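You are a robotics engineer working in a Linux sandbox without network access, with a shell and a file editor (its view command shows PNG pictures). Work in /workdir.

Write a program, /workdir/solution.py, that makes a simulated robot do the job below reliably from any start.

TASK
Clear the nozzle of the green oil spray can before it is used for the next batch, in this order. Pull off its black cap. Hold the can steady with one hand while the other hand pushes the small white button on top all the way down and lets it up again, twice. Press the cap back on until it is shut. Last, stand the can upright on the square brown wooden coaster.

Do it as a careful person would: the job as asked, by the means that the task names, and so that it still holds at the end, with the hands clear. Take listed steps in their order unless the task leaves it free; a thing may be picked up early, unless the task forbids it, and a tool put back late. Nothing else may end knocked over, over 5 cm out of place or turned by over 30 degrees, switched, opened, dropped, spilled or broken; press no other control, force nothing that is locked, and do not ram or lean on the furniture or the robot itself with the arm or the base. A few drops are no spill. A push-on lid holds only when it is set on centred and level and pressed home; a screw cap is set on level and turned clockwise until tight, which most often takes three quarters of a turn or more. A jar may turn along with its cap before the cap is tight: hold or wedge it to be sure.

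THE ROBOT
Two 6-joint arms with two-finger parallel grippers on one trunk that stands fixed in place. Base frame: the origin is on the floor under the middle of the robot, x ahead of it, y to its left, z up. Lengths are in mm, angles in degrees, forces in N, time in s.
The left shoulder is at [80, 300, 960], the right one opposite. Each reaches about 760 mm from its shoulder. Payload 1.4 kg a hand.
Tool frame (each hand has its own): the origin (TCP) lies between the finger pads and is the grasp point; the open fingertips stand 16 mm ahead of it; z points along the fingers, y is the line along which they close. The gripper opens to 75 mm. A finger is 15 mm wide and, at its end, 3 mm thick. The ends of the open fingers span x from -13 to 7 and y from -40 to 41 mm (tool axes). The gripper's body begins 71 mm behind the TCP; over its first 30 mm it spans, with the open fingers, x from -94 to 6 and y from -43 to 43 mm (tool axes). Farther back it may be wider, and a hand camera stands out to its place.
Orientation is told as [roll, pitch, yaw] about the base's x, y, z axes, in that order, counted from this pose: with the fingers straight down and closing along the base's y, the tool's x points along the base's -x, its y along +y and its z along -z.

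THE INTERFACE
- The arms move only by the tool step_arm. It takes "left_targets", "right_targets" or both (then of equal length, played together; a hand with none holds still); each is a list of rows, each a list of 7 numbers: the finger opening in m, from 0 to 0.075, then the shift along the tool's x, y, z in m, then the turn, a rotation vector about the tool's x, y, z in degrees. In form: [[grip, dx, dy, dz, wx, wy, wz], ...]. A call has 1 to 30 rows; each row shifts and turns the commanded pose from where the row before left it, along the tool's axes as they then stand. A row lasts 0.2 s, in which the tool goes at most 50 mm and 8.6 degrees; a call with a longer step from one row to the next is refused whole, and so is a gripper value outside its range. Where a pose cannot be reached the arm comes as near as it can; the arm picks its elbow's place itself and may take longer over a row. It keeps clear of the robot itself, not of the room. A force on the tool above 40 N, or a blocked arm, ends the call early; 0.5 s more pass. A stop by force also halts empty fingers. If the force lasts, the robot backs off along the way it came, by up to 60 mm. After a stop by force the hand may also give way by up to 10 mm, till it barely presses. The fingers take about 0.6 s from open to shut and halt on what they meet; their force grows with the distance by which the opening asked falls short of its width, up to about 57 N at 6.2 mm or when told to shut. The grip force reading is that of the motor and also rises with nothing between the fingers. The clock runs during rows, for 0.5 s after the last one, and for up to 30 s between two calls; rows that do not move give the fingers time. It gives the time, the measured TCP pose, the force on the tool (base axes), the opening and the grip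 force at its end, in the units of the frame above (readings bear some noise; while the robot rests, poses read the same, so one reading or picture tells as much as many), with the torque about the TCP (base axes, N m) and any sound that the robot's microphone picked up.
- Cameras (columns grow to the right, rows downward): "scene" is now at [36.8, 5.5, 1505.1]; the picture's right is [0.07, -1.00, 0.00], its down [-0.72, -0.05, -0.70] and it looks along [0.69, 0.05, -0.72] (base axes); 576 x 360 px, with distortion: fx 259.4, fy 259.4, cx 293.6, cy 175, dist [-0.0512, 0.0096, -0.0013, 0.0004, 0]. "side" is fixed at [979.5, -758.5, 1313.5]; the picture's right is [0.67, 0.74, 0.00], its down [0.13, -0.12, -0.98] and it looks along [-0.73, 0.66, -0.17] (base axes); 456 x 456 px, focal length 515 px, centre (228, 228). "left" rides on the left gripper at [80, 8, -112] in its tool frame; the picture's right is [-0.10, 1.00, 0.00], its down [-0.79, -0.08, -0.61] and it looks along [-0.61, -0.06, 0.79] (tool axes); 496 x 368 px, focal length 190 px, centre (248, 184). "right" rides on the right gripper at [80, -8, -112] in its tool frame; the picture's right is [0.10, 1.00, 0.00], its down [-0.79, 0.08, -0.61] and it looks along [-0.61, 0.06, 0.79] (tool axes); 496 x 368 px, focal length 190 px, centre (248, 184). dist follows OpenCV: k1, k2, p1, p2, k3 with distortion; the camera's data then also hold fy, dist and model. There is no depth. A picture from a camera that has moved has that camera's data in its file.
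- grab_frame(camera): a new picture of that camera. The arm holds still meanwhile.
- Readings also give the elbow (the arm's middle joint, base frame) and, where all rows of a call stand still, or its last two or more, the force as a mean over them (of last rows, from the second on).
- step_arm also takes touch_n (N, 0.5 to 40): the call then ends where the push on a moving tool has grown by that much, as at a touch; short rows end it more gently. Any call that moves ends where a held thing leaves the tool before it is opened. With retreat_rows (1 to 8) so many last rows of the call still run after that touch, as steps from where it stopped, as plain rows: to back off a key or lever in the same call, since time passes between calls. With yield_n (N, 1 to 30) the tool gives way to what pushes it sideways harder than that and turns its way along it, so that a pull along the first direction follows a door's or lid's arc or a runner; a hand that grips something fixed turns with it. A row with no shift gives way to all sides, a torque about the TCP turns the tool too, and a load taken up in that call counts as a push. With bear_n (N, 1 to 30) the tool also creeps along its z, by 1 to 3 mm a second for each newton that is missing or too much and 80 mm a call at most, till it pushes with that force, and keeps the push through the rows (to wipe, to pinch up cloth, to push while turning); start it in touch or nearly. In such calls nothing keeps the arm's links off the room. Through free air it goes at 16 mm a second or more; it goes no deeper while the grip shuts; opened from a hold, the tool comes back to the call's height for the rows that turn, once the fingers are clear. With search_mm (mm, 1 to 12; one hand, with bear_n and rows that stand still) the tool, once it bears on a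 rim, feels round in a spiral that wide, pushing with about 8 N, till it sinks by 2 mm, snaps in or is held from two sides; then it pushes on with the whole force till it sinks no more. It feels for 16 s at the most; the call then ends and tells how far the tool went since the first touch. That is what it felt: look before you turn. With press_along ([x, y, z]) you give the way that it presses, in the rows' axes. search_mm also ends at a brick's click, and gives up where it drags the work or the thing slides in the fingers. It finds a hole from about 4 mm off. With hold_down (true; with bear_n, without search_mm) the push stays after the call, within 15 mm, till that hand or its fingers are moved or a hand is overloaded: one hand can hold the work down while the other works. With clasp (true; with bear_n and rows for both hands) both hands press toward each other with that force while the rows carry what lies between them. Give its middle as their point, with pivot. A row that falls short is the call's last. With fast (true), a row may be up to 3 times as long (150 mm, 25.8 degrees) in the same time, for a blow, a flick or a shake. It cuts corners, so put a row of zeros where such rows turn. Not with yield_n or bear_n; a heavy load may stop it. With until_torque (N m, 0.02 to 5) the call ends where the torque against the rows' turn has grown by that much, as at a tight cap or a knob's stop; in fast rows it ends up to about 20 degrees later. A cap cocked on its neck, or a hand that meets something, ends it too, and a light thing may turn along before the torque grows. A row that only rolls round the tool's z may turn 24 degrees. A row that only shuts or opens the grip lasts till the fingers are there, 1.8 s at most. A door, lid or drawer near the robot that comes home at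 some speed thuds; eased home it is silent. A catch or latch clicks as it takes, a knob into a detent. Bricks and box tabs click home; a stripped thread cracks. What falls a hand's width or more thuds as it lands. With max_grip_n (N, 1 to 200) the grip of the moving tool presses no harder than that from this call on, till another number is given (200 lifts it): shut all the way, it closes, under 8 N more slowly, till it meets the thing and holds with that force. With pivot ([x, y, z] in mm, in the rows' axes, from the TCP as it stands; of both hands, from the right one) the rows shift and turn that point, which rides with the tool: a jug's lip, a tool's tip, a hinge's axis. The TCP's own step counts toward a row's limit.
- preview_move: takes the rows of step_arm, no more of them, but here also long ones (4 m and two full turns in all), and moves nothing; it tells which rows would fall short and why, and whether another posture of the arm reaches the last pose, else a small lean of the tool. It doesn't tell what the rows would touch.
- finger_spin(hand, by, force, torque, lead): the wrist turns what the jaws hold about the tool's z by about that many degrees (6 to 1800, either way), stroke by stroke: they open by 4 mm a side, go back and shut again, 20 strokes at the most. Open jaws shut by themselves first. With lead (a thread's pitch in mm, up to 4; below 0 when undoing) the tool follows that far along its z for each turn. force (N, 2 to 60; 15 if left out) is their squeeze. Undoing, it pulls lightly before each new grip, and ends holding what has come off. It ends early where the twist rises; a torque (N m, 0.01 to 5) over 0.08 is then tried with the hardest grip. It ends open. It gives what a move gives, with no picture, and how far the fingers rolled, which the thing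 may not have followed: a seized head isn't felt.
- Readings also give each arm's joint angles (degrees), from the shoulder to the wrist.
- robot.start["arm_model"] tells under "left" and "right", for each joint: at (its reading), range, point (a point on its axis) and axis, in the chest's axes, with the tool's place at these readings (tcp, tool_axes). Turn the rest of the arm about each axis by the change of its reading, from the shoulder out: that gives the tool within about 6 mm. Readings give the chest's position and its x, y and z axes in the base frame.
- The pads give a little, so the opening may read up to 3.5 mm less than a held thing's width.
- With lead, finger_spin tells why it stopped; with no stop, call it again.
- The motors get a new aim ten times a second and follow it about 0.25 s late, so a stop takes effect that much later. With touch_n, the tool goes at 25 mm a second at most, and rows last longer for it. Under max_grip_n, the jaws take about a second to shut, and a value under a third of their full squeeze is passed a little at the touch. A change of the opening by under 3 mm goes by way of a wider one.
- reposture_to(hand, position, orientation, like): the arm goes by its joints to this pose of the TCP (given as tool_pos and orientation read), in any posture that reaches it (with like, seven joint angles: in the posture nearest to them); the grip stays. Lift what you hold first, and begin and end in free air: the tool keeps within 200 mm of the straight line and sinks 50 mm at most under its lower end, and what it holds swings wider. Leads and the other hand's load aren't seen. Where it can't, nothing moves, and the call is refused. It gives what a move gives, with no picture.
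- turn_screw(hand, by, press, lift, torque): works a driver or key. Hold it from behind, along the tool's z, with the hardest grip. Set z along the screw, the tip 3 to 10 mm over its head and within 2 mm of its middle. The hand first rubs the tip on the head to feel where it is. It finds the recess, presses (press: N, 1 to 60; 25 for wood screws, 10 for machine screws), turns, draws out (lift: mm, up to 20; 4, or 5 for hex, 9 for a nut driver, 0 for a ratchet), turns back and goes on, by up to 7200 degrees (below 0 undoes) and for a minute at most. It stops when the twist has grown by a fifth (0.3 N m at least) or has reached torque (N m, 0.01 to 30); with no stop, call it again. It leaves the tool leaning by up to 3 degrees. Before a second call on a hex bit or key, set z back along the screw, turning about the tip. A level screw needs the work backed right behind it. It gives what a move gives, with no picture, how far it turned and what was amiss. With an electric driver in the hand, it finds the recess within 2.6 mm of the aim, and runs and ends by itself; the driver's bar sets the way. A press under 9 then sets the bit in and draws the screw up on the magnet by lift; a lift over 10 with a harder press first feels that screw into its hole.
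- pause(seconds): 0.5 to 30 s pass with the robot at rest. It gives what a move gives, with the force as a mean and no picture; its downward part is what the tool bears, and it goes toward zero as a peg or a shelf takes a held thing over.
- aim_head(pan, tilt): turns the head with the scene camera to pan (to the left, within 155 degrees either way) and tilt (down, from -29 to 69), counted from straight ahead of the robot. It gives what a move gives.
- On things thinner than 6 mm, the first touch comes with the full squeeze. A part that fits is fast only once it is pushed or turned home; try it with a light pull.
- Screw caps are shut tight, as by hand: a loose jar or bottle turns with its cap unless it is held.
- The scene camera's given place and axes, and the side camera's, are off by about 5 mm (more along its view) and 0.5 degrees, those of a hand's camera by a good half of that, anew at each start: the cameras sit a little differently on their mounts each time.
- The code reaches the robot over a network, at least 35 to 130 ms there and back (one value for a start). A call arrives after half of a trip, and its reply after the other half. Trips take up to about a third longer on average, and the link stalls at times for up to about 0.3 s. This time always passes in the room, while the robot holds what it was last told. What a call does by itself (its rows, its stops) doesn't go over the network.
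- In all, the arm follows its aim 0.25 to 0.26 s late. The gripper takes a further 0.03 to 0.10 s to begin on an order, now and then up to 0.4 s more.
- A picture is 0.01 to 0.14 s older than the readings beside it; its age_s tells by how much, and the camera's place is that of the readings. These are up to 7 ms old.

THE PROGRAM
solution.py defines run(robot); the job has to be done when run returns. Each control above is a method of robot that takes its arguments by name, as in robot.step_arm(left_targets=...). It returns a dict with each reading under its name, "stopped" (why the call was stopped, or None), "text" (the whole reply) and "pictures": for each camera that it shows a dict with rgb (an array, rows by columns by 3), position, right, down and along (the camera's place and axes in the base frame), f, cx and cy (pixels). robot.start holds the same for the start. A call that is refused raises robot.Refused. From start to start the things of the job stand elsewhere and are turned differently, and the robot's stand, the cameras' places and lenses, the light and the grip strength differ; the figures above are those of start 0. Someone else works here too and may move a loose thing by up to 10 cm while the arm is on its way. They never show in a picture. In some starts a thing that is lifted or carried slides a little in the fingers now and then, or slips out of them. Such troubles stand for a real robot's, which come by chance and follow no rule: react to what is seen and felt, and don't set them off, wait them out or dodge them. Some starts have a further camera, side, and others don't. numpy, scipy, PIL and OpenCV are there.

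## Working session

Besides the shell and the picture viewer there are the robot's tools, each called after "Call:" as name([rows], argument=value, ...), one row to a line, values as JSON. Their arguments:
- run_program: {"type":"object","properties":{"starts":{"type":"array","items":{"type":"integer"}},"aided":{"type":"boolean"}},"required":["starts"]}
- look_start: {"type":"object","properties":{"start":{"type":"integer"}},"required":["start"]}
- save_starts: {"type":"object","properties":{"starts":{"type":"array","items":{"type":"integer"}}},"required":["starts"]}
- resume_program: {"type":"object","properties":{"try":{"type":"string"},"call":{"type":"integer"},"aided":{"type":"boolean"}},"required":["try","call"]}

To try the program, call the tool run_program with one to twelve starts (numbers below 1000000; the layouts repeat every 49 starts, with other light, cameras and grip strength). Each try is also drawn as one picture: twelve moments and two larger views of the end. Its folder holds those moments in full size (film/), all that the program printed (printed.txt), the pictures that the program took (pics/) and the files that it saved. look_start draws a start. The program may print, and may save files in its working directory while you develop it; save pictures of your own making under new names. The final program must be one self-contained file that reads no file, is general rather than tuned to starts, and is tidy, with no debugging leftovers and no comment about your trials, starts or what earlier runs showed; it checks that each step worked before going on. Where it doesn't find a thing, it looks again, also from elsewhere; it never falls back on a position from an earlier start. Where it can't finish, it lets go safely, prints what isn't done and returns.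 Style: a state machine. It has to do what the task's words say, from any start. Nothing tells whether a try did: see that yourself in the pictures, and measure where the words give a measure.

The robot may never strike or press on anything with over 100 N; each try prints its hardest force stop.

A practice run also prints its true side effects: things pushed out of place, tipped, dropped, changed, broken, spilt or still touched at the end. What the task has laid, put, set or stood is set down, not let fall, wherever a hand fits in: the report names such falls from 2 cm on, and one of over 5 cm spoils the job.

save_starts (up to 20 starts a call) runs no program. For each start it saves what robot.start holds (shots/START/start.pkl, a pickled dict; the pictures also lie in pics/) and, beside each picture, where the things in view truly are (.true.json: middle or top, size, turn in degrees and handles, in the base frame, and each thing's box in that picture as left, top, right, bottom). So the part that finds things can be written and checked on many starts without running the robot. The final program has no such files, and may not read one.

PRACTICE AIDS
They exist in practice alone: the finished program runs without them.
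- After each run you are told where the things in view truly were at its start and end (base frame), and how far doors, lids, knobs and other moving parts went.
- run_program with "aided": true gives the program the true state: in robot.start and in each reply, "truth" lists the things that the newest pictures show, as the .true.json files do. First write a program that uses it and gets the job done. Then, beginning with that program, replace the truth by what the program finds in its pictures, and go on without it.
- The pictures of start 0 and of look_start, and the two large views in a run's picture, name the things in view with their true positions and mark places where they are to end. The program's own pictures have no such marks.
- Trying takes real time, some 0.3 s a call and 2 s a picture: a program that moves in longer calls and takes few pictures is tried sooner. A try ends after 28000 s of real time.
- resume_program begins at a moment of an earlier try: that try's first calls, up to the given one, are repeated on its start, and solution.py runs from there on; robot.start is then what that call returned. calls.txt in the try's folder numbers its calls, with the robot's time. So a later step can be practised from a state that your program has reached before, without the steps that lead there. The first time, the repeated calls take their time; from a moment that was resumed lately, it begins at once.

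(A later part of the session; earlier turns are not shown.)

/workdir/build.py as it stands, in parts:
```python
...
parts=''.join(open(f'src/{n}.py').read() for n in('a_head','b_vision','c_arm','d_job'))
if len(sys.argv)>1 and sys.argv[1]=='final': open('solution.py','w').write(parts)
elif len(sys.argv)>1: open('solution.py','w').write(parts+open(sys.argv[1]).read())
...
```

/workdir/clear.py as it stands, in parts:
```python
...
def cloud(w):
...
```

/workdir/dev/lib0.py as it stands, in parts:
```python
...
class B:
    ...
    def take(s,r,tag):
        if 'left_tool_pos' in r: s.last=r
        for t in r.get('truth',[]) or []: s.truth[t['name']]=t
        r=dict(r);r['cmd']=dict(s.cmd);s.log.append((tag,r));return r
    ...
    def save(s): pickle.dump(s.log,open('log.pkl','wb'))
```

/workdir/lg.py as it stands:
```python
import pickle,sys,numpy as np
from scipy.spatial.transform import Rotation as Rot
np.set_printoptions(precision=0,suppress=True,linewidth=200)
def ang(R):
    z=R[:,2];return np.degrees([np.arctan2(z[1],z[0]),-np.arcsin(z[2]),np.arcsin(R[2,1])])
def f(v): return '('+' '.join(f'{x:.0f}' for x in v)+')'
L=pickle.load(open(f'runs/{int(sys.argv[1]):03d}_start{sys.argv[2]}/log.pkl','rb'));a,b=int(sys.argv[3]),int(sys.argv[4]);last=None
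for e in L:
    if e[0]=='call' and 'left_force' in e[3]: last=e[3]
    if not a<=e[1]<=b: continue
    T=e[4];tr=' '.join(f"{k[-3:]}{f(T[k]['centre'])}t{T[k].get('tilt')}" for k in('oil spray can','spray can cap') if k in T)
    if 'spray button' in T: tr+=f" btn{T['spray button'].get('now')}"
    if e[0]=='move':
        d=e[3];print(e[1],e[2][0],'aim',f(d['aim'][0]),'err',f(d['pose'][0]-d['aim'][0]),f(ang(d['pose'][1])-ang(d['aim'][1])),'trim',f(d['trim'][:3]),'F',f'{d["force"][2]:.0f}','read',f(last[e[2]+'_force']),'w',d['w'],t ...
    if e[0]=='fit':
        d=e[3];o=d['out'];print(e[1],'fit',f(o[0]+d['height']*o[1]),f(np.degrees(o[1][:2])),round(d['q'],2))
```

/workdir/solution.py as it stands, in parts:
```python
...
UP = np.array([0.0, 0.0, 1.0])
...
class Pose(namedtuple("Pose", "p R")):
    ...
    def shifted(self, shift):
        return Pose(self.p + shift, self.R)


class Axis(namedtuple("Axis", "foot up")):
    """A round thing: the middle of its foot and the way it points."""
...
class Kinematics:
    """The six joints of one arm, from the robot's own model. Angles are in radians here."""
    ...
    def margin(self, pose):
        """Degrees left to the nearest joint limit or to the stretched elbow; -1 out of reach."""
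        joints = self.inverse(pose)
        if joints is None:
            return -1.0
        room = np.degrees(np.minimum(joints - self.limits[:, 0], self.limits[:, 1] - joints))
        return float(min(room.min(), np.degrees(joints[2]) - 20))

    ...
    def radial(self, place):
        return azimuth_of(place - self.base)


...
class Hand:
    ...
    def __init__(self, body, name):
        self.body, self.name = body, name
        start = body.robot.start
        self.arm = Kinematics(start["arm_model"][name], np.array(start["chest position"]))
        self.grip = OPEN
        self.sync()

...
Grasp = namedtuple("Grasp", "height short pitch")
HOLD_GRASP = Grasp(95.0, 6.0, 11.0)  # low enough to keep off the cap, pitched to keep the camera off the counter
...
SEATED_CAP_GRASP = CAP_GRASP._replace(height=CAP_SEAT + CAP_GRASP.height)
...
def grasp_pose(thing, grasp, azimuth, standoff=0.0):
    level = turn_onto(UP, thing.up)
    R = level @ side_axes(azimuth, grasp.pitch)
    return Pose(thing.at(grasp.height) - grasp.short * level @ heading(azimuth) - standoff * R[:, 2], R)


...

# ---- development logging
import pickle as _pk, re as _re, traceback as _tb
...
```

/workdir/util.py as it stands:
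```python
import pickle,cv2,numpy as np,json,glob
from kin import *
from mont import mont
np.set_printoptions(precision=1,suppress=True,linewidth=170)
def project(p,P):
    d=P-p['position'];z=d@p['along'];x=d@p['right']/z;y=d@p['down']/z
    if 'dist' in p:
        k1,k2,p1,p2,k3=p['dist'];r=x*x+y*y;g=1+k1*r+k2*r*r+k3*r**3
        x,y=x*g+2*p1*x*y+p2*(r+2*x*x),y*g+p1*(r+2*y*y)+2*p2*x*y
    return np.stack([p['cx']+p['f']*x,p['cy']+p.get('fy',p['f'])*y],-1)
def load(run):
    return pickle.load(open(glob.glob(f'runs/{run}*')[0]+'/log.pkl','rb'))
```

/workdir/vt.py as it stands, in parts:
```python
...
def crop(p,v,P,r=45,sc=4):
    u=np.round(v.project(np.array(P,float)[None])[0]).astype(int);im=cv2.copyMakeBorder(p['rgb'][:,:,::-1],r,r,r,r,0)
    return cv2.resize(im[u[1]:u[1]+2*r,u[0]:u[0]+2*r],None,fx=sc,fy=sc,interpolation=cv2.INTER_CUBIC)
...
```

View /workdir/runs/045_start411/film/08_349s.png

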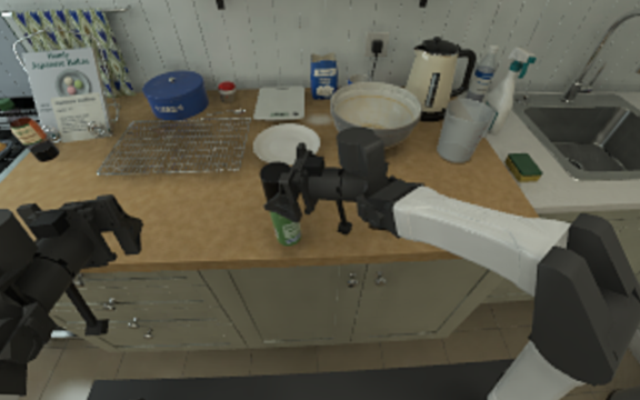

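```bash
cd /workdir && cat fing.py | head -40; echo ----; cat clear.py | head -50; python - <<'EOF'
from PIL import Image
a=Image.open('runs/045_start411/film/08_349s.png').crop((240,120,400,260)).resize((800,700),Image.LANCZOS)
b=Image.open('runs/045_start411/film/03_91s.png').crop((160,120,320,260)).resize((800,700),Image.LANCZOS)
c=Image.new('RGB',(1600,700));c.paste(a,(0,0));c.paste(b,(800,0));c.save('v/b.png')
EOF
```

```text
from util import *
L=load('004');last=None;ims=[]
Z,X=np.meshgrid(np.arange(40,-160,-.33),np.arange(-130,110,.33))
def rect(p,t,R,y,name):
    P=t+np.stack([X,X*0+y,Z],-1)@R.T
    uv=project(p,P).astype(np.float32)
    i=cv2.remap(p['rgb'][:,:,::-1],uv[...,0],uv[...,1],cv2.INTER_CUBIC)
    i=(255*(i/255.)**.55).astype(np.uint8)
    for z in range(-160,41,20):
        cv2.line(i,(int((40-z)/.33),0),(int((40-z)/.33),800),(0,200,200) if z else (0,0,255),1);cv2.putText(i,str(z),(int((40-z)/.33),40),0,.4,(0,255,255))
    for x in range(-120,111,20):
        cv2.line(i,(0,int((x+130)/.33)),(800,int((x+130)/.33)),(0,200,200) if x else (0,0,255),1);cv2.putText(i,str(x),(0,int((x+130)/.33)),0,.4,(0,255,255))
    cv2.putText(i,name,(5,20),0,.6,(0,255,255),2)
    ims.append(i)
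for tag,r in L:
    if 'left_tool_pos' in r: last=r
    t,R=np.array(last['right_tool_pos']),rot_of(last['right_orientation'])
    if tag=='pre2:right': rect(r['pictures']['right'],t,R,37.5,tag)
    if tag=='grip:left': rect(r['pictures']['left'],t,R,35,tag)
    if tag=='pre:left': rect(r['pictures']['left'],t,R,35,tag)
mont(ims,3,'v/a.png')
----
from util import *
from scipy.spatial import cKDTree
def cloud(w):
    P=[]
    for z in np.arange(16,-68,-2.):
        top=-np.interp(-z,[-16,36,43,50,70],[4,45,60,94,94]);t=min(3+.293*(16-z),25)
        for x in np.arange(7,top-1,-2.):
            for y in np.linspace(0,t,max(2,int(t/3))):
                P+= [(x,w/2+y,z),(x,-w/2-y,z)]
    for z in (-62,-71,-85,-100):
        for x in np.arange(-94,7,3.):
            for y in np.arange(-43,44,3.): P.append((x,y,z))
    for x in np.arange(-20,98,3.):
        r=5 if x<62 else 14
        for y in (-r,0,r):
            for z in (-r,0,r): P.append((x,y,-112+z))
    return np.array(P)
if __name__=='__main__':
  H=cloud(56);C=cloud(70)
  for ph,zh,sh in ((0,1046,0),(0,1046,6),(5,1040,0),(5,1040,6),(10,1030,6),(15,1015,6)):
    R=side_R(0,ph);T=cKDTree((H-[0,0,sh])@R.T+[0,0,zh])
    for pc,zc,sc in ((30,1116,0),(30,1116,6),(30,1122,5),(20,1116,5)):
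        o=[]
        for D in (100,110,120,130,140,150,165,180):
            Rc=side_R(-D,pc)
            o.append(min(T.query((C-[0,0,sc])@Rc.T+[0,0,zc+dz])[0].min() for dz in (0,15)))
        print(ph,zh,sh,'|',pc,zc,sc,np.array(o))
```

View /workdir/v/b.png

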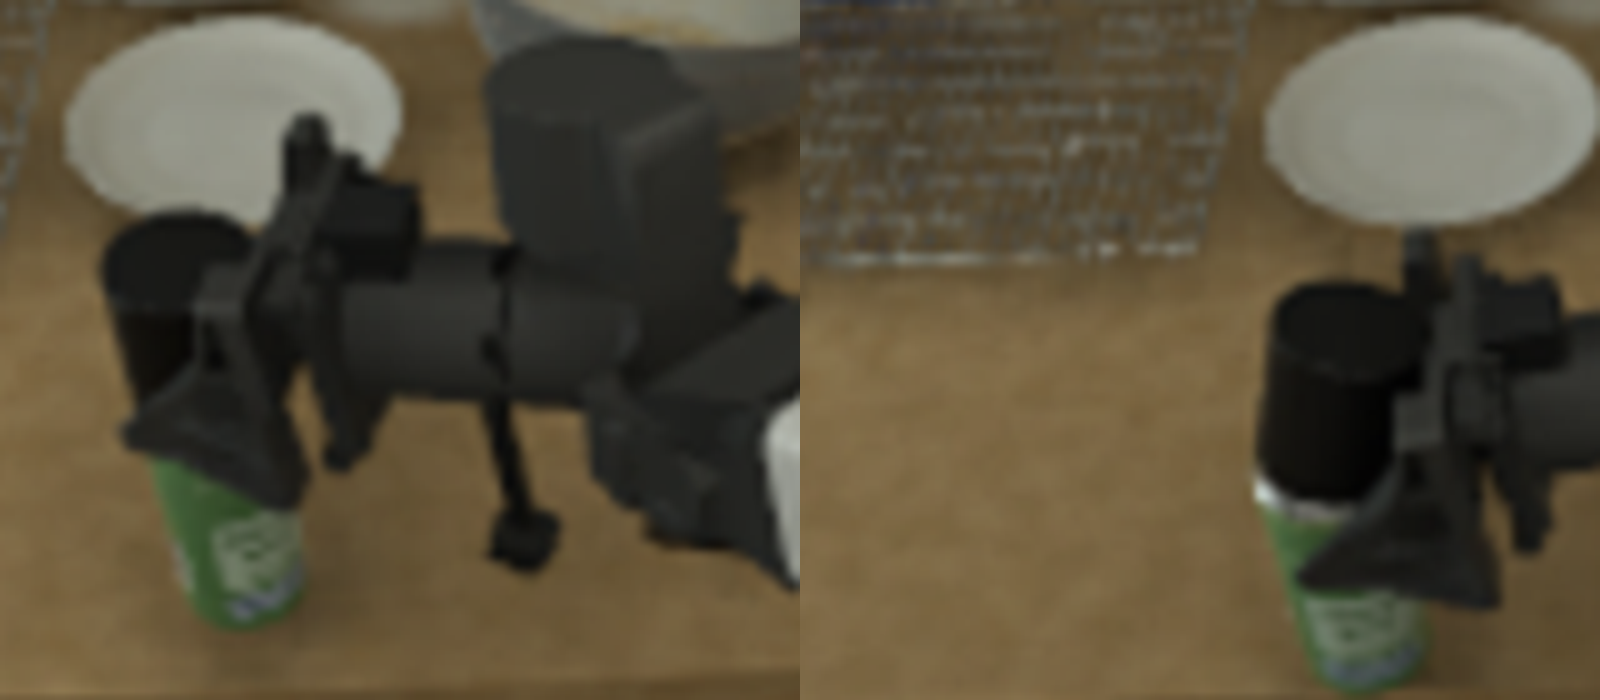

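```bash
cd /workdir && cat > t36.py <<'EOF'
import pickle,sys,numpy as np
from scipy.spatial.transform import Rotation as Ro
np.set_printoptions(precision=1,suppress=True,linewidth=200)
L=pickle.load(open(f'runs/{int(sys.argv[1]):03d}_start{sys.argv[2]}/log.pkl','rb'));a,b=int(sys.argv[3]),int(sys.argv[4])
first=True
for e in L:
    if e[0]=='call' and a<=e[1]<=b and e[2]=='step_arm':
        T=e[4];r=e[3]
        if first: print(T['spray can cap'],T['oil spray can']);first=False
        R=Ro.from_euler('xyz',r['right_orientation'],degrees=True).as_matrix()*[-1,1,-1]
        c,k=np.array(T['oil spray can']['centre']),np.array(T['spray can cap']['centre'])
        f=R[:,2]*[1,1,0];f/=np.linalg.norm(f);B=np.array([f,np.cross([0,0,1],f),[0,0,1]])
        print(e[1],'cap-can',B@(k-c),'tilt',T['oil spray can']['tilt'],T['spray can cap']['tilt'],'tcp-can',B@(np.array(r['right_tool_pos'])-c),'pitch',round(np.degrees(-np.arcsin(R[2,2])),1),r['right_gripper_width'],r['right_finger_force'])
EOF
python t36.py 45 411 20 46; python t36.py 45 411 224 253 | tail -22; python t36.py 40 315 166 187 | tail -22
```

```text
{'name': 'spray can cap', 'centre': [563.0, 194.0, 1104.0], 'size': [58.0, 57.0, 62.0], 'yaw': -82.0, 'tilt': 0, 'foot_top_z': [1073.0, 1135.0]} {'name': 'oil spray can', 'centre': [563.0, 194.0, 1016.0], 'size': [56.0, 56.0, 152.0], 'yaw': -82.0, 'tilt': 0, 'foot_top_z': [940.0, 1092.0]}
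20 cap-can [ 0.  0. 88.] tilt 0 0 tcp-can [10.8  6.8 33.5] pitch 8.8 75.1 0.0
22 cap-can [-0.   1.4 88. ] tilt 1 2 tcp-can [10.2  4.1 36.8] pitch 9.0 54.5 51.6
23 cap-can [-0.8  2.1 88. ] tilt 2 2 tcp-can [10.6  4.  39.3] pitch 8.3 54.5 51.4
25 cap-can [-0.8  2.1 88. ] tilt 2 2 tcp-can [10.5  3.8 38.3] pitch 8.4 54.5 51.5
26 cap-can [ 0.1  1.4 89. ] tilt 1 1 tcp-can [11.5 -0.2 39.3] pitch 8.6 54.5 51.6
27 cap-can [-0.4  2.2 88. ] tilt 1 1 tcp-can [12.7 -0.2 37.1] pitch 8.6 54.5 51.4
28 cap-can [-0.5  0.9 88. ] tilt 1 1 tcp-can [12.9 -2.2 36.6] pitch 8.5 54.5 51.9
30 cap-can [-1.   1.7 89. ] tilt 1 1 tcp-can [12.8 -1.3 37.1] pitch 8.4 54.5 52.1
31 cap-can [ 0.3  1.4 89. ] tilt 1 1 tcp-can [13.3 -1.6 36.7] pitch 8.7 54.5 51.7
32 cap-can [ 1.4  1.8 88. ] tilt 1 1 tcp-can [14.4 -2.7 35.9] pitch 9.5 54.5 51.1
33 cap-can [ 1.9  0.7 88. ] tilt 1 1 tcp-can [15.3 -3.  35.6] pitch 9.5 54.5 51.2
34 cap-can [ 0.4  2.2 89. ] tilt 1 1 tcp-can [14.8 -3.7 35.2] pitch 9.3 54.5 51.8
35 cap-can [ 0.4  2.2 89. ] tilt 1 1 tcp-can [14.8 -3.8 35.1] pitch 9.4 54.5 51.8
37 cap-can [ 0.7  1.2 89. ] tilt 1 1 tcp-can [14.6 -4.3 35.2] pitch 9.3 54.5 52.0
38 cap-can [-0.3  1.  88. ] tilt 1 1 tcp-can [14.5 -4.1 34.8] pitch 9.1 54.5 51.7
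39 cap-can [-0.8  2.9 89. ] tilt 2 2 tcp-can [15.5 -2.4 35. ] pitch 8.4 54.5 52.0
40 cap-can [ 1.   0.3 89. ] tilt 1 1 tcp-can [15.4 -3.9 33.9] pitch 9.8 54.5 52.0
41 cap-can [ 1.   0.3 89. ] tilt 1 1 tcp-can [15.1 -3.9 34.3] pitch 9.8 54.5 51.9
42 cap-can [-3.6 -2.  87. ] tilt 0 5 tcp-can [16.4 -2.8 33.9] pitch 9.8 75.1 0.0
43 cap-can [-3.6 -2.  87. ] tilt 0 5 tcp-can [-60.8  -5.1  48. ] pitch 9.6 75.1 0.2
44 cap-can [-4. -1. 87.] tilt 0 5 tcp-can [-88.2 -14.4  67.2] pitch 11.0 75.1 0.1
46 cap-can [-4. -1. 87.] tilt 0 5 tcp-can [-33.4  -6.6  34.2] pitch 11.5 75.1 0.1
226 cap-can [-0.2  1.4 88. ] tilt 1 1 tcp-can [11.   1.7 31. ] pitch 8.9 54.5 51.8
227 cap-can [-0.3  1.4 89. ] tilt 1 1 tcp-can [10.9  1.  32.8] pitch 9.0 54.5 52.3
229 cap-can [-0.2  1.4 89. ] tilt 1 1 tcp-can [11.4  1.1 33.1] pitch 8.5 54.5 51.4
230 cap-can [-0.8  0.6 88. ] tilt 1 1 tcp-can [12.1 -1.8 31.5] pitch 7.9 54.5 51.3
232 cap-can [-0.2  1.4 89. ] tilt 1 1 tcp-can [11.8 -1.4 32.1] pitch 8.7 54.5 51.9
233 cap-can [ 0.6  0.8 89. ] tilt 1 1 tcp-can [12.9 -1.9 31.2] pitch 9.2 54.5 52.1
234 cap-can [-0.2  1.4 88. ] tilt 1 1 tcp-can [12.6 -1.5 29.8] pitch 9.0 54.5 51.4
235 cap-can [-0.2  1.4 89. ] tilt 1 1 tcp-can [13.1 -1.5 29.4] pitch 8.7 54.5 51.6
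236 cap-can [-0.8  0.6 88. ] tilt 1 1 tcp-can [13.7 -2.2 28.9] pitch 8.3 54.5 52.0
238 cap-can [-1.1  2.  89. ] tilt 1 1 tcp-can [13.8 -1.7 28.8] pitch 8.2 54.5 51.0
240 cap-can [-1.1  2.  88. ] tilt 1 1 tcp-can [14.2 -1.8 27.4] pitch 8.4 54.5 52.0
241 cap-can [-0.8  0.6 88. ] tilt 1 1 tcp-can [14.3 -2.8 26.7] pitch 8.9 54.5 51.5
242 cap-can [-1.6  1.2 88. ] tilt 1 1 tcp-can [14.4 -2.7 26.2] pitch 8.5 54.5 51.9
244 cap-can [-1.6  1.2 89. ] tilt 1 1 tcp-can [14.5 -2.4 26.7] pitch 8.5 54.5 51.4
246 cap-can [ 0.  0. 88.] tilt 0 0 tcp-can [15.8 -1.  26.2] pitch 9.2 54.5 51.7
247 cap-can [ 0.  0. 88.] tilt 0 0 tcp-can [16.1 -1.1 26.2] pitch 9.1 54.5 51.7
248 cap-can [-0.8  0.6 89. ] tilt 1 1 tcp-can [16.  -0.7 26.8] pitch 8.4 54.5 51.1
249 cap-can [ 0.  0. 88.] tilt 0 0 tcp-can [15.5 -1.8 24.8] pitch 9.7 54.5 51.6
250 cap-can [ 0.  0. 88.] tilt 0 0 tcp-can [15.4 -1.1 25. ] pitch 9.6 54.5 52.2
251 cap-can [ 0.2 -1.4 87. ] tilt 0 0 tcp-can [15.5 -2.4 25.6] pitch 9.5 74.5 0.1
252 cap-can [ 0.2 -1.4 87. ] tilt 0 0 tcp-can [-57.2  -5.2  35.3] pitch 10.0 74.5 0.0
253 cap-can [ 0.2 -1.4 87. ] tilt 0 0 tcp-can [-60.   -3.4  51.8] pitch 10.9 74.5 0.0
{'name': 'spray can cap', 'centre': [512.0, 92.0, 1104.0], 'size': [58.0, 57.0, 62.0], 'yaw': 146.0, 'tilt': 0, 'foot_top_z': [1073.0, 1135.0]} {'name': 'oil spray can', 'centre': [512.0, 92.0, 1016.0], 'size': [56.0, 56.0, 152.0], 'yaw': 146.0, 'tilt': 0, 'foot_top_z': [940.0, 1092.0]}
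166 cap-can [ 0.  0. 88.] tilt 0 0 tcp-can [-34.7  -3.3  42.3] pitch 10.2 74.9 0.1
168 cap-can [ 0.  0. 88.] tilt 0 0 tcp-can [12.1 -1.7 31.8] pitch 10.1 74.9 0.0
169 cap-can [ 0.  0. 88.] tilt 0 0 tcp-can [12.9 -3.2 31.2] pitch 10.2 74.9 0.0
171 cap-can [ 0.  0. 89.] tilt 0 0 tcp-can [13.4 -2.3 30.9] pitch 10.4 55.0 14.8
172 cap-can [ 0.4  0.9 88. ] tilt 1 0 tcp-can [13.5 -1.9 32.2] pitch 10.3 55.0 14.4
174 cap-can [ 0.4  0.9 89. ] tilt 1 0 tcp-can [13.5 -2.  32.5] pitch 10.2 55.0 15.2
175 cap-can [-0.6  1.3 89. ] tilt 1 0 tcp-can [12.1 -0.5 32.8] pitch 10.2 55.0 15.0
176 cap-can [ 0.4  0.9 89. ] tilt 1 1 tcp-can [12.3  0.4 33.6] pitch 10.3 55.0 14.5
177 cap-can [-14.5 -35.1 101. ] tilt 19 17 tcp-can [  9.3 -36.6  80.5] pitch 5.9 55.4 17.1
179 cap-can [-12.9 -22.9  86. ] tilt 29 18 tcp-can [ 11.8 -22.8  65.8] pitch 4.8 55.4 16.9
180 cap-can [-13.3 -23.9  80. ] tilt 29 17 tcp-can [ 11.  -23.1  57.3] pitch 6.1 55.4 16.8
181 cap-can [-12.3 -24.2  80. ] tilt 29 17 tcp-can [ 10.4 -23.4  59.3] pitch 5.9 55.4 16.7
182 cap-can [-14.  -28.9  78. ] tilt 32 18 tcp-can [ 10.3 -20.3  57.7] pitch 6.2 74.9 0.0
183 cap-can [-14.  -28.9  78. ] tilt 32 18 tcp-can [ 10.3 -20.3  57.7] pitch 6.2 74.9 0.0
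184 cap-can [-15.  -28.6  78. ] tilt 32 18 tcp-can [  9.1 -19.9  57.4] pitch 6.3 74.9 0.2
185 cap-can [-47.2 -32.7  72. ] tilt 56 16 tcp-can [-19.6 -22.6  77.8] pitch 7.0 74.9 0.1
186 cap-can [-98.1 -32.3  16. ] tilt 90 96 tcp-can [-12.3 -23.4 133.2] pitch 7.8 74.9 0.0
187 cap-can [-72.7 -73.1  16. ] tilt 90 96 tcp-can [-109.6 -319.9  142.8] pitch 15.0 74.9 0.0
```

```bash
cd /workdir && python t34.py '02*' '03*' '04*' 2>&1 | tail -32; python - <<'EOF'
import numpy as np
np.set_printoptions(precision=2,suppress=True,linewidth=200)
A=np.load('/workdir/shut.npy');A=A[A[:,2]==1]
off=A[:,4:6];G=A[:,6:8];K=A[:,10:12];C=A[:,8:10]
rim=off-31*np.radians(G)
print('rim mean',rim.mean(0),'sd',rim.std(0))
for k in (0,1):
    X=np.c_[np.ones(len(A)),G[:,k],K[:,k],C[:,k]]
    b=np.linalg.lstsq(X,rim[:,k],rcond=None)[0];print(b,(X@b-rim[:,k]).std())
EOF
```

```text
59 fails 3
run start ok tilt | off f,s | grav f,s | cap f,s | can f,s | pull f,s | fetchfit f,s
[[ 28.  126.    0.    3.   -4.9  -0.9  -0.6  -2.8  -1.5  -1.2  -1.5  -1.    1.1  -0.5  -0.5  -2.7   0. ]
 [ 45.  406.    0.    6.   -7.6   0.4  -5.9  -1.3  -5.5  -2.   -5.4  -1.6  -0.2  -1.   -5.   -2.3   0. ]
 [ 45.  406.    0.    4.   -8.5   0.9  -3.2  -1.7  -2.9  -1.3  -2.9  -1.5  -0.3  -1.   -2.2  -2.5   0. ]]
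mean [ 2.3 -2.3 -0.5  0.  -1.3 -1.  -1.1 -1.1 -1.   0.3 -0.9 -0.4 -1.8  0.1]
sd   [1.1 2.8 1.4 1.8 0.9 1.9 2.3 1.8 2.3 1.7 2.3 2.3 2.5 0.3]
grav rms 0.41 corr 0.93
cap-can rms 2.27 corr 0.14
cap-pull rms 1.42 corr 0.32
fetch-pull rms 1.04 corr 0.57
cap rms 1.76 corr 0.37
[1.03, -0.25, 0.19, 0.01, 0.03, 0.13, -0.11, -0.0] 0.36
rim mean [-2.17  0.12] sd [2.55 1.54]
[-2.16 -0.07  1.06 -1.13] 2.5308928436648954
[-1.01 -0.77  0.52 -0.62] 1.3176046787022588
```

```bash
cd /workdir && cat > t37.py <<'EOF'
import pickle,sys,glob,numpy as np
from scipy.spatial.transform import Rotation as Ro
np.set_printoptions(precision=2,suppress=True,linewidth=200)
rows=[]
def P(r): return np.array(r['left_tool_pos']),Ro.from_euler('xyz',r['left_orientation'],degrees=True).as_matrix()*[-1,1,-1]
for pat in sys.argv[1:]:
  for f in sorted(glob.glob(f'runs/{pat}_*/log.pkl')):
    L=pickle.load(open(f,'rb'));take=None;prev=None;cf=[]
    for i,e in enumerate(L):
        if e[0]=='fit':
            d=e[3]
            if d['state']=='fetch_cap' and d['last']['left_gripper_width']>65: ffit=d['out'];cf=[]
            if d['state']=='shut_cap':
                if len(d['pieces'])==3 and d['pieces'][0][1]==3:
                    p,R=P(d['last']);inh=(R.T@(d['out'][0]-p),R.T@d['out'][1])
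                else: cf.append(d['out'])
        if e[0]!='move' or e[2]!='left': continue
        d=e[3]
        if d['state']=='fetch_cap' and prev['w']>65 and d['w']<62: take=d['pose']
        if d['state']=='shut_cap' and d['force'][2]<-1 and prev['force'][2]==0 and len(cf)>1:
            ks=[x for x in L[:i] if x[0]=='move' and x[2]=='left'];k=ks[-2];p,R=k[3]['pose'];T=k[4]
            az=np.arctan2(R[1,2],R[0,2]);B=np.array([[np.cos(az),np.sin(az),0],[-np.sin(az),np.cos(az),0]])
            G=R@take[1].T@[0,0,1.]
            off=B@(np.array(T['spray can cap']['centre'])-31*G-T['oil spray can']['centre'])
            seat=[c[0]+133*c[1] for c in cf]
            f1=p+R@take[1].T@(ffit[0]-take[0]);f2=p+R@inh[0]
            g1=p+R@take[1].T@(ffit[0]+48*ffit[1]-take[0])-48*G;g2=p+R@(inh[0]+48*inh[1])-48*G
            h1=p+R@take[1].T@(ffit[0]+20*ffit[1]-take[0])-20*G;h2=p+R@(inh[0]+20*inh[1])-20*G
            rows.append([e[4]['spray can cap']['tilt']<4,*off,*(B@(f2-seat[-1])),*(B@(f1-seat[-1])),*(B@(g2-seat[-1])),*(B@(g1-seat[-1])),*(B@(seat[0]-seat[-1])),*(B@(ks[-1][3]['pose'][0]-p)),*np.degrees(B@cf[-1][1]),*np.degrees(B@G),*(B@(h2-seat[-1])),*(B@(h1-seat[-1]))])
        prev=d
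A=np.array(rows,float);print(len(A));off=A[:,1:3]
N=['inhand foot','fetch foot','inhand 48','fetch 48','seat0-seat1','descent','canlean','G','inhand20','fetch20']
for j,n in enumerate(N):
    v=A[:,3+2*j:5+2*j];print(f'{n:12s} mean',v.mean(0),'sd',v.std(0),'| true-est mean',(off-v).mean(0),'sd',(off-v).std(0))
print(np.sort(off[A[:,0]==1,0]).round(1));print(off[A[:,0]==0])
for k in (0,1):
  for S in ([0,1],[0,1,4],[0,1,4,6],[0,1,4,6,7],[0,1,2,3,4,6,7]):
    X=np.c_[np.ones(len(A)),A[:,[3+2*j+k for j in S]]];b=np.linalg.lstsq(X,off[:,k],rcond=None)[0];print(k,S,b,(X@b-off[:,k]).std().round(2))
EOF
python t37.py '02*' '03*' '04*'
```

```text
59
inhand foot  mean [-0.09 -0.01] sd [0.67 1.08] | true-est mean [-2.24  0.18] sd [2.56 1.74]
fetch foot   mean [-0.62  0.49] sd [1.41 2.75] | true-est mean [-1.71 -0.32] sd [2.39 2.74]
inhand 48    mean [-0.98  0.15] sd [1.98 2.8 ] | true-est mean [-1.35  0.03] sd [3.24 3.2 ]
fetch 48     mean [-1.02  0.08] sd [2.11 3.73] | true-est mean [-1.31  0.09] sd [3.24 3.89]
seat0-seat1  mean [-0.51 -0.42] sd [2.99 2.44] | true-est mean [-1.81  0.59] sd [4.27 2.42]
descent      mean [1.2  0.35] sd [1.42 0.91] | true-est mean [-3.52 -0.18] sd [3.64 2.16]
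canlean      mean [-1.07 -1.04] sd [1.84 2.33] | true-est mean [-1.26  1.21] sd [3.19 3.09]
G            mean [ 0.04 -1.31] sd [1.79 0.86] | true-est mean [-2.37  1.48] sd [3.08 2.08]
inhand20     mean [-0.46  0.05] sd [1.13 1.75] | true-est mean [-1.87  0.12] sd [2.75 2.26]
fetch20      mean [-0.78  0.32] sd [1.6  3.05] | true-est mean [-1.54 -0.14] sd [2.69 3.14]
[-6.3 -6.  -6.  -5.9 -5.8 -5.7 -5.4 -5.2 -5.  -5.  -4.6 -4.6 -4.3 -4.1 -3.8 -3.7 -3.6 -3.6 -3.6 -3.3 -3.3 -3.1 -3.1 -3.  -2.9 -2.7 -2.6 -2.6 -2.6 -2.6 -2.3 -2.3 -2.2 -1.5 -1.4 -1.2 -1.  -0.9 -0.9
 -0.8 -0.7 -0.6 -0.   0.   0.2  0.3  0.5  0.5  0.8  0.9  1.1  1.2  3.   3.3  3.4  3.4]
[[-4.59  0.65]
 [-4.39  1.12]
 [-6.78  1.84]]
0 [0, 1] [-1.86  0.13  0.73] 2.36
0 [0, 1, 4] [-1.95  0.38  0.71 -0.18] 2.3
0 [0, 1, 4, 6] [-2.06  0.57  0.7  -0.16 -0.13] 2.29
0 [0, 1, 4, 6, 7] [-2.21  0.6   0.91 -0.09 -0.41  0.42] 2.22
0 [0, 1, 2, 3, 4, 6, 7] [-1.58  0.91  2.68  0.39 -2.44 -0.01  1.04 -0.52] 1.82
1 [0, 1] [0.1  0.04 0.15] 1.46
1 [0, 1, 4] [0.25 0.43 0.12 0.32] 1.3
1 [0, 1, 4, 6] [-0.22  1.24  0.09  0.33 -0.48] 1.05
1 [0, 1, 4, 6, 7] [-0.66  1.16  0.04  0.3  -0.43 -0.38] 1.01
1 [0, 1, 2, 3, 4, 6, 7] [-0.7  -0.39  1.13  1.63 -1.1   0.32 -0.9   0.49] 0.93
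```

```bash
cd /workdir && cat > t38.py <<'EOF'
import pickle,sys,glob,numpy as np
np.set_printoptions(precision=1,suppress=True,linewidth=200)
rows=[]
for pat in sys.argv[1:]:
  for f in sorted(glob.glob(f'runs/{pat}_*/log.pkl')):
    L=pickle.load(open(f,'rb'));prev=None
    for i,e in enumerate(L):
        if e[0]!='move' or e[2]!='left': continue
        d=e[3]
        if d['state']=='shut_cap' and d['force'][2]<-1 and prev['force'][2]==0:
            ks=[x for x in L[:i] if x[0]=='move' and x[2]=='left']
            z=lambda k:k[4]['spray can cap']['centre'][2]-k[4]['oil spray can']['centre'][2]-88
            er=lambda k:k[3]['pose'][0][2]-k[3]['aim'][0][2]
            rows.append([int(f[5:8]),int(f.split('start')[1].split('/')[0]),e[4]['spray can cap']['tilt'],z(ks[-2]),z(ks[-1]),z(e),er(ks[-2]),er(ks[-1]),er(e),ks[-1][4]['spray can cap']['tilt'],d['w']])
        prev=d
A=np.array(rows);ok=A[:,2]<4
print('run start tilt | true gap at16, at0, after | err at16, at0, after | tilt at0 | w');print(A[~ok]);print(A[ok][:,2:].mean(0),A[ok][:,2:].std(0),A[ok][:,2:].min(0),A[ok][:,2:].max(0),sep='\n')
EOF
python t38.py '02*' '03*' '04*'; grep -n "shut_cap\|SETBACK\|heard" runs/045_start406/dev.txt | cut -c1-150
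```

```text
run start tilt | true gap at16, at0, after | err at16, at0, after | tilt at0 | w
[[ 28.  126.    4.   15.    4.    0.   -1.1   3.1  -1.1   4.   56.3]
 [ 45.  406.    9.   17.    3.   -2.   -0.5   1.2  -5.2   6.   57.3]
 [ 45.  406.    7.   20.    5.   -2.    1.4   2.5  -5.5   4.   57.3]]
[ 1.6 15.8  3.   0.7 -0.4  2.7 -1.2  2.1 56.7]
[0.9 1.7 1.1 0.5 1.3 1.5 1.1 1.  0.5]
[ 0.  12.   2.   0.  -3.8  0.  -4.   0.  55.8]
[ 3.  20.   7.   1.   2.1  7.1  1.6  4.  57.4]
22:  #77 None ['heard: pop']
34:  #116 None ['heard: click']
37:  #127 None ['heard: click']
45:#155 t=184 shut_cap ay can[417, 97, 1016]t0 an cap[424, 224, 997]t0 oaster[430, -198, 944]t0
49:  SETBACK the cap did not snap shut
63:#207 t=245 shut_cap ay can[417, 98, 1016]t0 an cap[422, 233, 997]t0 oaster[430, -198, 944]t0
67:  SETBACK the cap did not snap shut
82:#263 t=308 shut_cap ay can[418, 99, 1016]t0 an cap[422, 236, 997]t0 oaster[430, -198, 944]t0
86:  #274 None ['heard: snap']
```

```bash
cd /workdir && cat > t39.py <<'EOF'
import numpy as np,pickle,glob
from scipy.spatial import cKDTree
exec(open('solution.py').read().split('# ---- development')[0])
src=open('clear.py').read();exec(src[src.index('def cloud'):src.index("if __name__")])
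np.set_printoptions(precision=0,suppress=True,linewidth=200)
H=cloud(55);C=cloud(75);can=Axis(np.zeros(3),UP)
for hg in (HOLD_GRASP,Grasp(89,6,13),Grasp(95,9,11),Grasp(89,9,13)):
  p=grasp_pose(can,hg,90);T=cKDTree(H@p.R.T+p.p)
  for cg in (SEATED_CAP_GRASP,):
    o=[]
    for D in (140,148,155,160,165,170,180):
        q=grasp_pose(can,cg,90-D);o.append([T.query(C@q.R.T+q.p+e*q.R[:,2])[0].min() for e in (0,8)])
    print(hg,np.array(o).T.tolist().__repr__()[:0],np.array(o).T[0],np.array(o).T[1])
st=pickle.load(open(sorted(glob.glob('shots/*/start.pkl'))[0],'rb'))
K={n:Kinematics(st['arm_model'][n],np.array(st['chest position'])) for n in('left','right')}
print(np.degrees(K['right'].limits))
for x in (390,420,450,480,510,540):
  for y in (100,140,180):
    c=Axis(np.array([x,y,940.]),UP)
    print(x,y,'R',np.array([min(K['right'].margin(grasp_pose(c,HOLD_GRASP,a,s)) for s in (0,90)) for a in (90,95,100,105,110,115)]),'L',np.array([K['left'].margin(grasp_pose(c,SEATED_CAP_GRASP,a).shifted(70*UP)) for a in (-70,-65,-58,-50)]))
EOF
python t39.py; grep -h "hold_can" runs/0[2-4]*/dev.txt | sed 's/.*ay can\[\([0-9]*\), \([0-9-]*\).*/\1/' | sort -n | awk '{a[NR]=$1} END{print a[1],a[int(NR/4)],a[int(NR/2)],a[int(3*NR/4)],a[NR]}'; grep "hold_can\|pull_cap" runs/045_start400/dev.txt
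```

```text
Grasp(height=95.0, short=6.0, pitch=11.0)  [ 4.  8. 11. 14. 17. 20. 27.] [ 1.  2.  6.  8. 11. 14. 21.]
Grasp(height=89, short=6, pitch=13)  [ 1.  5.  9. 12. 15. 18. 25.] [ 0.  1.  2.  5.  7. 11. 17.]
Grasp(height=95, short=9, pitch=11)  [ 7. 11. 14. 17. 20. 23. 30.] [ 4.  5.  9. 11. 14. 17. 24.]
Grasp(height=89, short=9, pitch=13)  [ 4.  8. 12. 15. 18. 21. 28.] [ 1.  2.  5.  8. 10. 14. 20.]
[[-148.  173.]
 [ -88.  118.]
 [   2.  175.]
 [ -88.   88.]
 [   2.  178.]
 [-118.  118.]]
390 100 R [25. 19. 15. 11.  9. -1.] L [27. 32. 37. 41.]
390 140 R [30. 24. 19. 14. 11. -1.] L [19. 25. 32. 38.]
390 180 R [34. 28. 23. 18. 13. 10.] L [ 8. 16. 25. 33.]
420 100 R [23. 18. 14. 10. -1. -1.] L [25. 30. 36. 41.]
420 140 R [28. 22. 17. 13. 10. -1.] L [17. 24. 32. 38.]
420 180 R [32. 26. 21. 16. 12. -1.] L [ 6. 16. 25. 33.]
450 100 R [22. 17. 13. 10. -1. -1.] L [21. 28. 35. 40.]
450 140 R [26. 21. 16. 12. -1. -1.] L [14. 22. 31. 37.]
450 180 R [30. 25. 19. 15. -1. -1.] L [ 3. 14. 25. 33.]
480 100 R [21. 16. 12. -1. -1. -1.] L [15. 24. 32. 39.]
480 140 R [25. 19. 15. -4. -1. -1.] L [ 7. 18. 28. 36.]
480 180 R [29. 23. 18. -1. -1. -1.] L [-1. 10. 23. 32.]
510 100 R [19. 15. 11. -1. -1. -1.] L [-1.  3. 22. 32.]
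510 140 R [23. 18. 14. -1. -1. -1.] L [-1. -3. 22. 33.]
510 180 R [27. 16. -1. -1. -1. -1.] L [-1. -1. 18. 30.]
540 100 R [19. 14. -1. -1. -1. -1.] L [-1. -1. -1. 16.]
540 140 R [22.  5. -1. -1. -1. -1.] L [-1. -1. -1. 18.]
540 180 R [-1. -1. -1. -1. -1. -1.] L [-1. -1. -1. 17.]
396 414 452 503 556
#42 t=54 hold_can ay can[502, 97, 1016]t0 an cap[502, 97, 1104]t0 oaster[660, -148, 944]t0
#52 t=66 pull_cap ay can[502, 97, 1016]t0 an cap[502, 97, 1105]t0 oaster[660, -148, 944]t0
#74 t=99 hold_can ay can[502, 97, 1016]t0 an cap[502, 97, 1104]t0 oaster[660, -148, 944]t0
#85 t=115 pull_cap ay can[501, 97, 1016]t1 an cap[500, 97, 1105]t1 oaster[660, -148, 944]t0
```

```bash
cd /workdir && cat > t40.py <<'EOF'
import pickle,sys,glob,numpy as np,collections
np.set_printoptions(precision=1,suppress=True,linewidth=200)
D=collections.defaultdict(list)
for pat in sys.argv[1:]:
  for f in sorted(glob.glob(f'runs/{pat}_*/log.pkl')):
    if 'start400' in f: continue
    for e in pickle.load(open(f,'rb')):
        if e[0]=='move':
            t=e[3]['trim'];D[e[3]['state'],e[2]].append([np.linalg.norm(t[:2]),t[2],-t[2],np.degrees(np.linalg.norm(t[3:]))])
for k,v in D.items():
    v=np.array(v);print(k,len(v),np.percentile(v,50,0),np.percentile(v,99,0),v.max(0))
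EOF
python t40.py '02[6-9]' '03*' '04*'; python lg.py 45 400 52 74 | cut -c1-170
```

```text
('get_ready', 'right') 85 [0. 0. 0. 0.] [0. 0. 0. 0.] [ 0.  0. -0.  0.]
('get_ready', 'left') 85 [0. 0. 0. 0.] [0. 0. 0. 0.] [ 0.  0. -0.  0.]
('bring_can', 'right') 2205 [ 2.1 -0.3  0.3  0.7] [ 5.2 14.6 14.7  1.8] [ 7.8 28.8 36.1  5.2]
('hold_can', 'right') 516 [ 2.  -1.1  1.1  0.5] [ 4.7 10.3 11.9  1.6] [ 5.  11.6 12.6  1.8]
('pull_cap', 'left') 492 [ 1.9  0.  -0.   0.5] [15.7 14.5  5.1  4. ] [17.  16.1  5.3  5. ]
('pull_cap', 'right') 90 [ 2.4 -1.8  1.8  0.5] [ 4.8 10.4  7.6  1.3] [ 4.8 10.4  7.6  1.3]
('park_cap', 'left') 667 [ 1.7 -2.   2.   0.6] [7.3 9.8 5.5 2.2] [17.  16.1  6.1  5. ]
('press_button', 'left') 1229 [ 1.5  0.3 -0.3  0.4] [ 3.8 11.4  5.7  1.7] [ 6.4 12.2  7.8  2.1]
('fetch_cap', 'left') 563 [1.2 0.  0.  0.4] [6.2 8.3 5.5 1.5] [10.1 13.5  6.1  2.1]
('shut_cap', 'left') 518 [ 1.4  2.3 -2.3  0.5] [4.6 8.4 4.7 1.3] [5.6 8.8 6.6 1.8]
('let_go', 'left') 242 [ 1.4  0.  -0.   0.5] [3.6 8.5 4.1 1.3] [3.6 8.5 4.1 1.3]
('let_go', 'right') 333 [1.6 0.  0.  0.4] [ 4.8 10.4 33.9  5.2] [ 9.5 10.4 36.1  5.6]
('stand_can', 'right') 3049 [ 2.5 -0.7  0.7  0.7] [ 5.5 10.2 13.2  1.6] [32.7 13.2 29.1  6.2]
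('recover', 'left') 49 [0. 0. 0. 0.] [1.6 1.5 2.  0.6] [1.8 2.5 3.9 0.8]
('recover', 'right') 104 [ 1.7 -4.9  4.9  1. ] [ 9.5  9.7 29.1  5.6] [ 9.5 10.4 36.1  5.6]
('bring_can', 'left') 201 [ 2.4 -0.8  0.8  0.6] [ 4.2 11.7 12.2  2. ] [ 4.5 14.6 12.2  3.6]
52 r aim (498 102 1047) err (0 1 -1) (-0 0 0) trim (1 3 -4) F 0 read (1 -0 1) w 54.9 can(502 97 1016)t0 cap(502 97 1105)t0
53 l aim (470 177 1193) err (-1 2 1) (1 0 0) trim (0 0 0) F 0 read (-1 -0 -1) w 74.9 can(502 97 1016)t0 cap(502 97 1105)t0
54 fit (490 106 1124) (-10 19) 0.61
55 l aim (455 181 1130) err (1 0 -3) (0 0 -0) trim (0 0 0) F 0 read (4 0 2) w 74.9 can(502 97 1016)t0 cap(502 97 1105)t0
56 l aim (473 143 1126) err (-3 2 -3) (0 0 -0) trim (0 0 0) F 0 read (-7 1 -3) w 74.9 can(502 97 1016)t0 cap(502 97 1105)t0
57 l aim (473 143 1126) err (-0 -0 0) (-0 0 0) trim (3 -2 3) F 0 read (-4 0 -1) w 74.9 can(502 97 1016)t0 cap(502 97 1105)t0
58 fit (490 111 1121) (-15 20) 0.47
59 l aim (488 116 1118) err (1 0 7) (-0 -0 0) trim (3 -2 3) F 0 read (-0 1 2) w 74.9 can(502 97 1016)t0 cap(502 97 1105)t0
60 l aim (488 116 1118) err (1 0 2) (-0 -0 1) trim (1 -2 -4) F 0 read (1 1 2) w 74.9 can(502 97 1016)t0 cap(502 97 1105)t0
61 l aim (488 116 1118) err (1 -0 -2) (0 0 -0) trim (0 -2 -6) F 0 read (1 1 1) w 74.9 can(502 97 1016)t0 cap(502 97 1105)t0
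62 l aim (488 116 1118) err (1 -0 -2) (0 0 -0) trim (-1 -2 -4) F 0 read (0 1 0) w 74.9 can(502 97 1016)t0 cap(502 97 1105)t0
63 fit (491 114 1121) (-14 19) 0.34
63 fit (495 107 1120) (-12 13) 0.4
64 l aim (489 115 1116) err (0 -0 -0) (0 0 -0) trim (-1 -2 -4) F 0 read (3 -0 1) w 74.9 can(502 97 1016)t0 cap(502 97 1105)t0
65 r aim (498 103 1046) err (-0 0 -0) (0 0 0) trim (1 3 -4) F 0 read (-5 -2 -0) w 54.9 can(502 97 1016)t0 cap(502 97 1105)t0
66 l aim (454 185 1120) err (2 -3 -5) (0 0 -1) trim (-1 -2 -4) F 0 read (3 -0 1) w 74.9 can(502 97 1016)t0 cap(502 97 1105)t0
67 l aim (454 185 1145) err (-0 -3 -10) (0 1 -1) trim (-1 -2 -4) F 0 read (1 -1 -1) w 74.9 can(502 97 1016)t0 cap(502 97 1105)t0
68 l aim (335 330 1110) err (1 1 -1) (0 -0 0) trim (0 0 0) F 0 read (-1 3 -3) w 74.9 can(502 97 1016)t0 cap(502 97 1105)t0
69 r aim (498 104 1046) err (0 0 -0) (0 0 0) trim (1 3 -4) F 0 read (-6 -3 0) w 54.9 can(502 97 1016)t0 cap(502 97 1105)t0
70 r aim (498 104 1046) err (0 -0 0) (-0 -0 -0) trim (1 3 -4) F 0 read (0 0 -0) w 74.9 can(502 97 1016)t0 cap(502 97 1104)t0
71 r aim (497 27 1061) err (3 6 -10) (-0 1 1) trim (1 3 -4) F 0 read (4 2 -0) w 74.9 can(502 97 1016)t0 cap(502 97 1104)t0
72 r aim (497 27 1086) err (2 4 -14) (-0 1 2) trim (1 3 -4) F 0 read (-1 1 -2) w 74.9 can(502 97 1016)t0 cap(502 97 1104)t0
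73 r aim (335 -330 1110) err (1 1 1) (0 -0 0) trim (0 0 0) F 0 read (1 0 2) w 74.9 can(502 97 1016)t0 cap(502 97 1104)t0
```

```bash
cd /workdir && cat > t41.py <<'EOF'
import numpy as np,pickle,glob,json
exec(open('solution.py').read().split('# ---- development')[0])
np.set_printoptions(precision=0,suppress=True,linewidth=200)
seen={}
for d in glob.glob('shots/*'):
    n=int(d.split('/')[1])
    if n%49 in seen: continue
    st=pickle.load(open(d+'/start.pkl','rb'))
    T=json.load(open(glob.glob(d+'/pics/*scene*.true.json')[0]));T=T if isinstance(T,list) else T.get('things',T)
    T={t['name']:t for t in T}
    seen[n%49]=(T['oil spray can']['centre'],T['wooden coaster']['centre'])
K={n:Kinematics(st['arm_model'][n],np.array(st['chest position'])) for n in('left','right')}
print(len(seen))
def spare(k,p):
    p=np.array([p[0],p[1],940.]);a=np.clip(k.radial(p),-62,62)
    for e in range(0,200,5):
        if k.margin(grasp_pose(Axis(p,UP),Grasp(90,-e,13),a).shifted(22*UP))<0: return e
    return 200
rows=sorted((spare(K['right'],c),spare(K['left'],c),spare(K['right'],o),n,c[:2],o[:2]) for n,(c,o) in seen.items())
for r in rows[:14]: print(r)
print(sorted(r[2] for r in rows)[:8])
for e in (0,10,20,25,30,40,60): print(e,K['right'].margin(grasp_pose(Axis(np.array([673,70,940.]),UP),Grasp(90,-e,13),32).shifted(22*UP)))
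EOF
python t41.py; grep -v " fit " runs/045_start401/dev.txt | cut -c1-200 | head -20;  python lg.py 45 401 4 22 | cut -c1-170
```

```text
49
(0, 145, 200, 20, [636.0, 211.0], [535.0, -186.0])
(0, 165, 120, 39, [618.0, 242.0], [646.0, -144.0])
(10, 70, 200, 9, [673.0, 70.0], [546.0, -200.0])
(15, 150, 155, 21, [615.0, 145.0], [631.0, -333.0])
(20, 200, 200, 19, [563.0, 194.0], [476.0, -182.0])
(30, 170, 110, 8, [595.0, 150.0], [660.0, -148.0])
(30, 185, 200, 23, [583.0, 157.0], [534.0, -133.0])
(30, 200, 200, 43, [554.0, 192.0], [567.0, -167.0])
(35, 200, 190, 37, [544.0, 194.0], [577.0, -154.0])
(35, 200, 200, 4, [535.0, 204.0], [481.0, -41.0])
(40, 180, 150, 29, [583.0, 142.0], [579.0, -54.0])
(40, 200, 200, 12, [536.0, 198.0], [562.0, -228.0])
(45, 180, 85, 5, [583.0, 135.0], [661.0, -75.0])
(50, 160, 120, 47, [596.0, 111.0], [660.0, -214.0])
[85, 105, 105, 105, 110, 120, 120, 145]
0 14.19848858650208
10 -1.0
20 -1.0
25 -1.0
30 -1.0
40 -1.0
60 -1.0
#0 t=0 get_ready 
#4 t=10 survey ay can[673, 70, 1016]t0 an cap[673, 70, 1104]t0 oaster[546, -200, 944]t0
#6 t=12 bring_can ay can[673, 70, 1016]t0 an cap[673, 70, 1104]t0 oaster[546, -200, 944]t0
  #14 None ['right hand out of reach, approached as far as the arm can: row 4 (row 4: the arm is stretched; short by 8.0 mm and 0.0 degrees)']
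  #15 None ['right hand out of reach, approached as far as the arm can: row 2 (row 2: the arm is stretched; short by 8.0 mm and 1.0 degrees)']
  #16 None ['right hand out of reach, approached as far as the arm can: row 2 (row 2: the arm is stretched; short by 6.0 mm and 1.0 degrees)']
  #17 None ['right hand out of reach, approached as far as the arm can: row 1 (row 1: the arm is stretched; short by 4.0 mm and 0.0 degrees)']
  SETBACK the right hand does not get to its place
#22 t=33 recover ay can[673, 70, 1016]t0 an cap[673, 70, 1104]t0 oaster[546, -200, 944]t0
#24 t=35 let_go ay can[673, 70, 1016]t0 an cap[673, 70, 1104]t0 oaster[546, -200, 944]t0
#27 t=42 survey ay can[673, 70, 1016]t0 an cap[673, 70, 1104]t0 oaster[546, -200, 944]t0
#28 t=42 bring_can ay can[673, 70, 1016]t0 an cap[673, 70, 1104]t0 oaster[546, -200, 944]t0
  #35 None ['right hand out of reach, approached as far as the arm can: row 4 (row 4: the arm is stretched; short by 8.0 mm and 0.0 degrees)']
  #36 None ['right hand out of reach, approached as far as the arm can: row 1 (row 1: the arm is stretched; short by 4.0 mm and 0.0 degrees)']
  #37 None ['right hand out of reach, approached as far as the arm can: row 1 (row 1: the arm is stretched; short by 3.0 mm and 0.0 degrees)']
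  #38 None ['right hand out of reach, approached as far as the arm can: row 2 (row 2: the arm is stretched; short by 6.0 mm and 0.0 degrees)']
  SETBACK the right hand does not get to its place
#38 t=57 recover ay can[673, 70, 1016]t0 an cap[673, 70, 1104]t0 oaster[546, -200, 944]t0
#40 t=59 let_go ay can[673, 70, 1016]t0 an cap[673, 70, 1104]t0 oaster[546, -200, 944]t0
#43 t=66 survey ay can[673, 70, 1016]t0 an cap[673, 70, 1104]t0 oaster[546, -200, 944]t0
4 l aim (335 330 1110) err (-1 -0 0) (-0 0 0) trim (0 0 0) F 0 read (0 -3 2) w 75.0 can(673 70 1016)t0 cap(673 70 1104)t0
7 r aim (548 -3 1093) err (0 -2 0) (-1 -0 0) trim (0 0 0) F 0 read (-7 -4 -3) w 75.0 can(673 70 1016)t0 cap(673 70 1104)t0
8 fit (691 73 1039) (-1 2) 0.58
9 r aim (620 31 1057) err (-2 3 4) (0 -0 1) trim (0 0 0) F 0 read (-6 -4 -1) w 75.0 can(673 70 1016)t0 cap(673 70 1104)t0
10 r aim (620 31 1057) err (-0 -1 2) (0 -0 -0) trim (2 -3 -4) F 0 read (-6 -3 -1) w 75.0 can(673 70 1016)t0 cap(673 70 1104)t0
11 fit (688 71 1041) (-0 2) 0.62
12 r aim (656 52 1049) err (0 -2 2) (-0 -0 -0) trim (2 -3 -4) F 0 read (-10 -6 -3) w 75.0 can(673 70 1016)t0 cap(673 70 1104)t0
13 fit (688 73 1042) (2 3) 0.63
14 r aim (685 68 1032) err (0 0 0) (0 0 0) trim (0 0 0) F 0 read (7 4 -0) w 75.0 can(673 70 1016)t0 cap(673 70 1104)t0
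15 r aim (685 68 1055) err (0 0 0) (0 0 0) trim (0 0 0) F 0 read (-4 -3 -1) w 75.0 can(673 70 1016)t0 cap(673 70 1104)t0
16 r aim (685 68 1043) err (0 0 0) (0 0 0) trim (0 0 0) F 0 read (-2 -2 -0) w 75.0 can(673 70 1016)t0 cap(673 70 1104)t0
17 r aim (686 68 1046) err (0 0 0) (0 0 0) trim (0 0 0) F 0 read (-2 -2 1) w 75.0 can(673 70 1016)t0 cap(673 70 1104)t0
18 fit (682 73 1041) (0 3) 0.61
19 r aim (684 74 1041) err (1 -4 -32) (-0 4 -0) trim (0 0 0) F 0 read (7 2 -1) w 75.0 can(673 70 1016)t0 cap(673 70 1104)t0
20 r aim (684 74 1041) err (1 -0 39) (-0 -5 0) trim (-1 4 29) F 0 read (-2 -3 2) w 75.0 can(673 70 1016)t0 cap(673 70 1104)t0
21 r aim (684 74 1041) err (-1 1 -19) (0 2 0) trim (-2 4 -7) F 0 read (4 2 0) w 75.0 can(673 70 1016)t0 cap(673 70 1104)t0
22 r aim (684 74 1041) err (-1 1 23) (0 -2 0) trim (-1 3 10) F 0 read (-3 -1 2) w 75.0 can(673 70 1016)t0 cap(673 70 1104)t0
```

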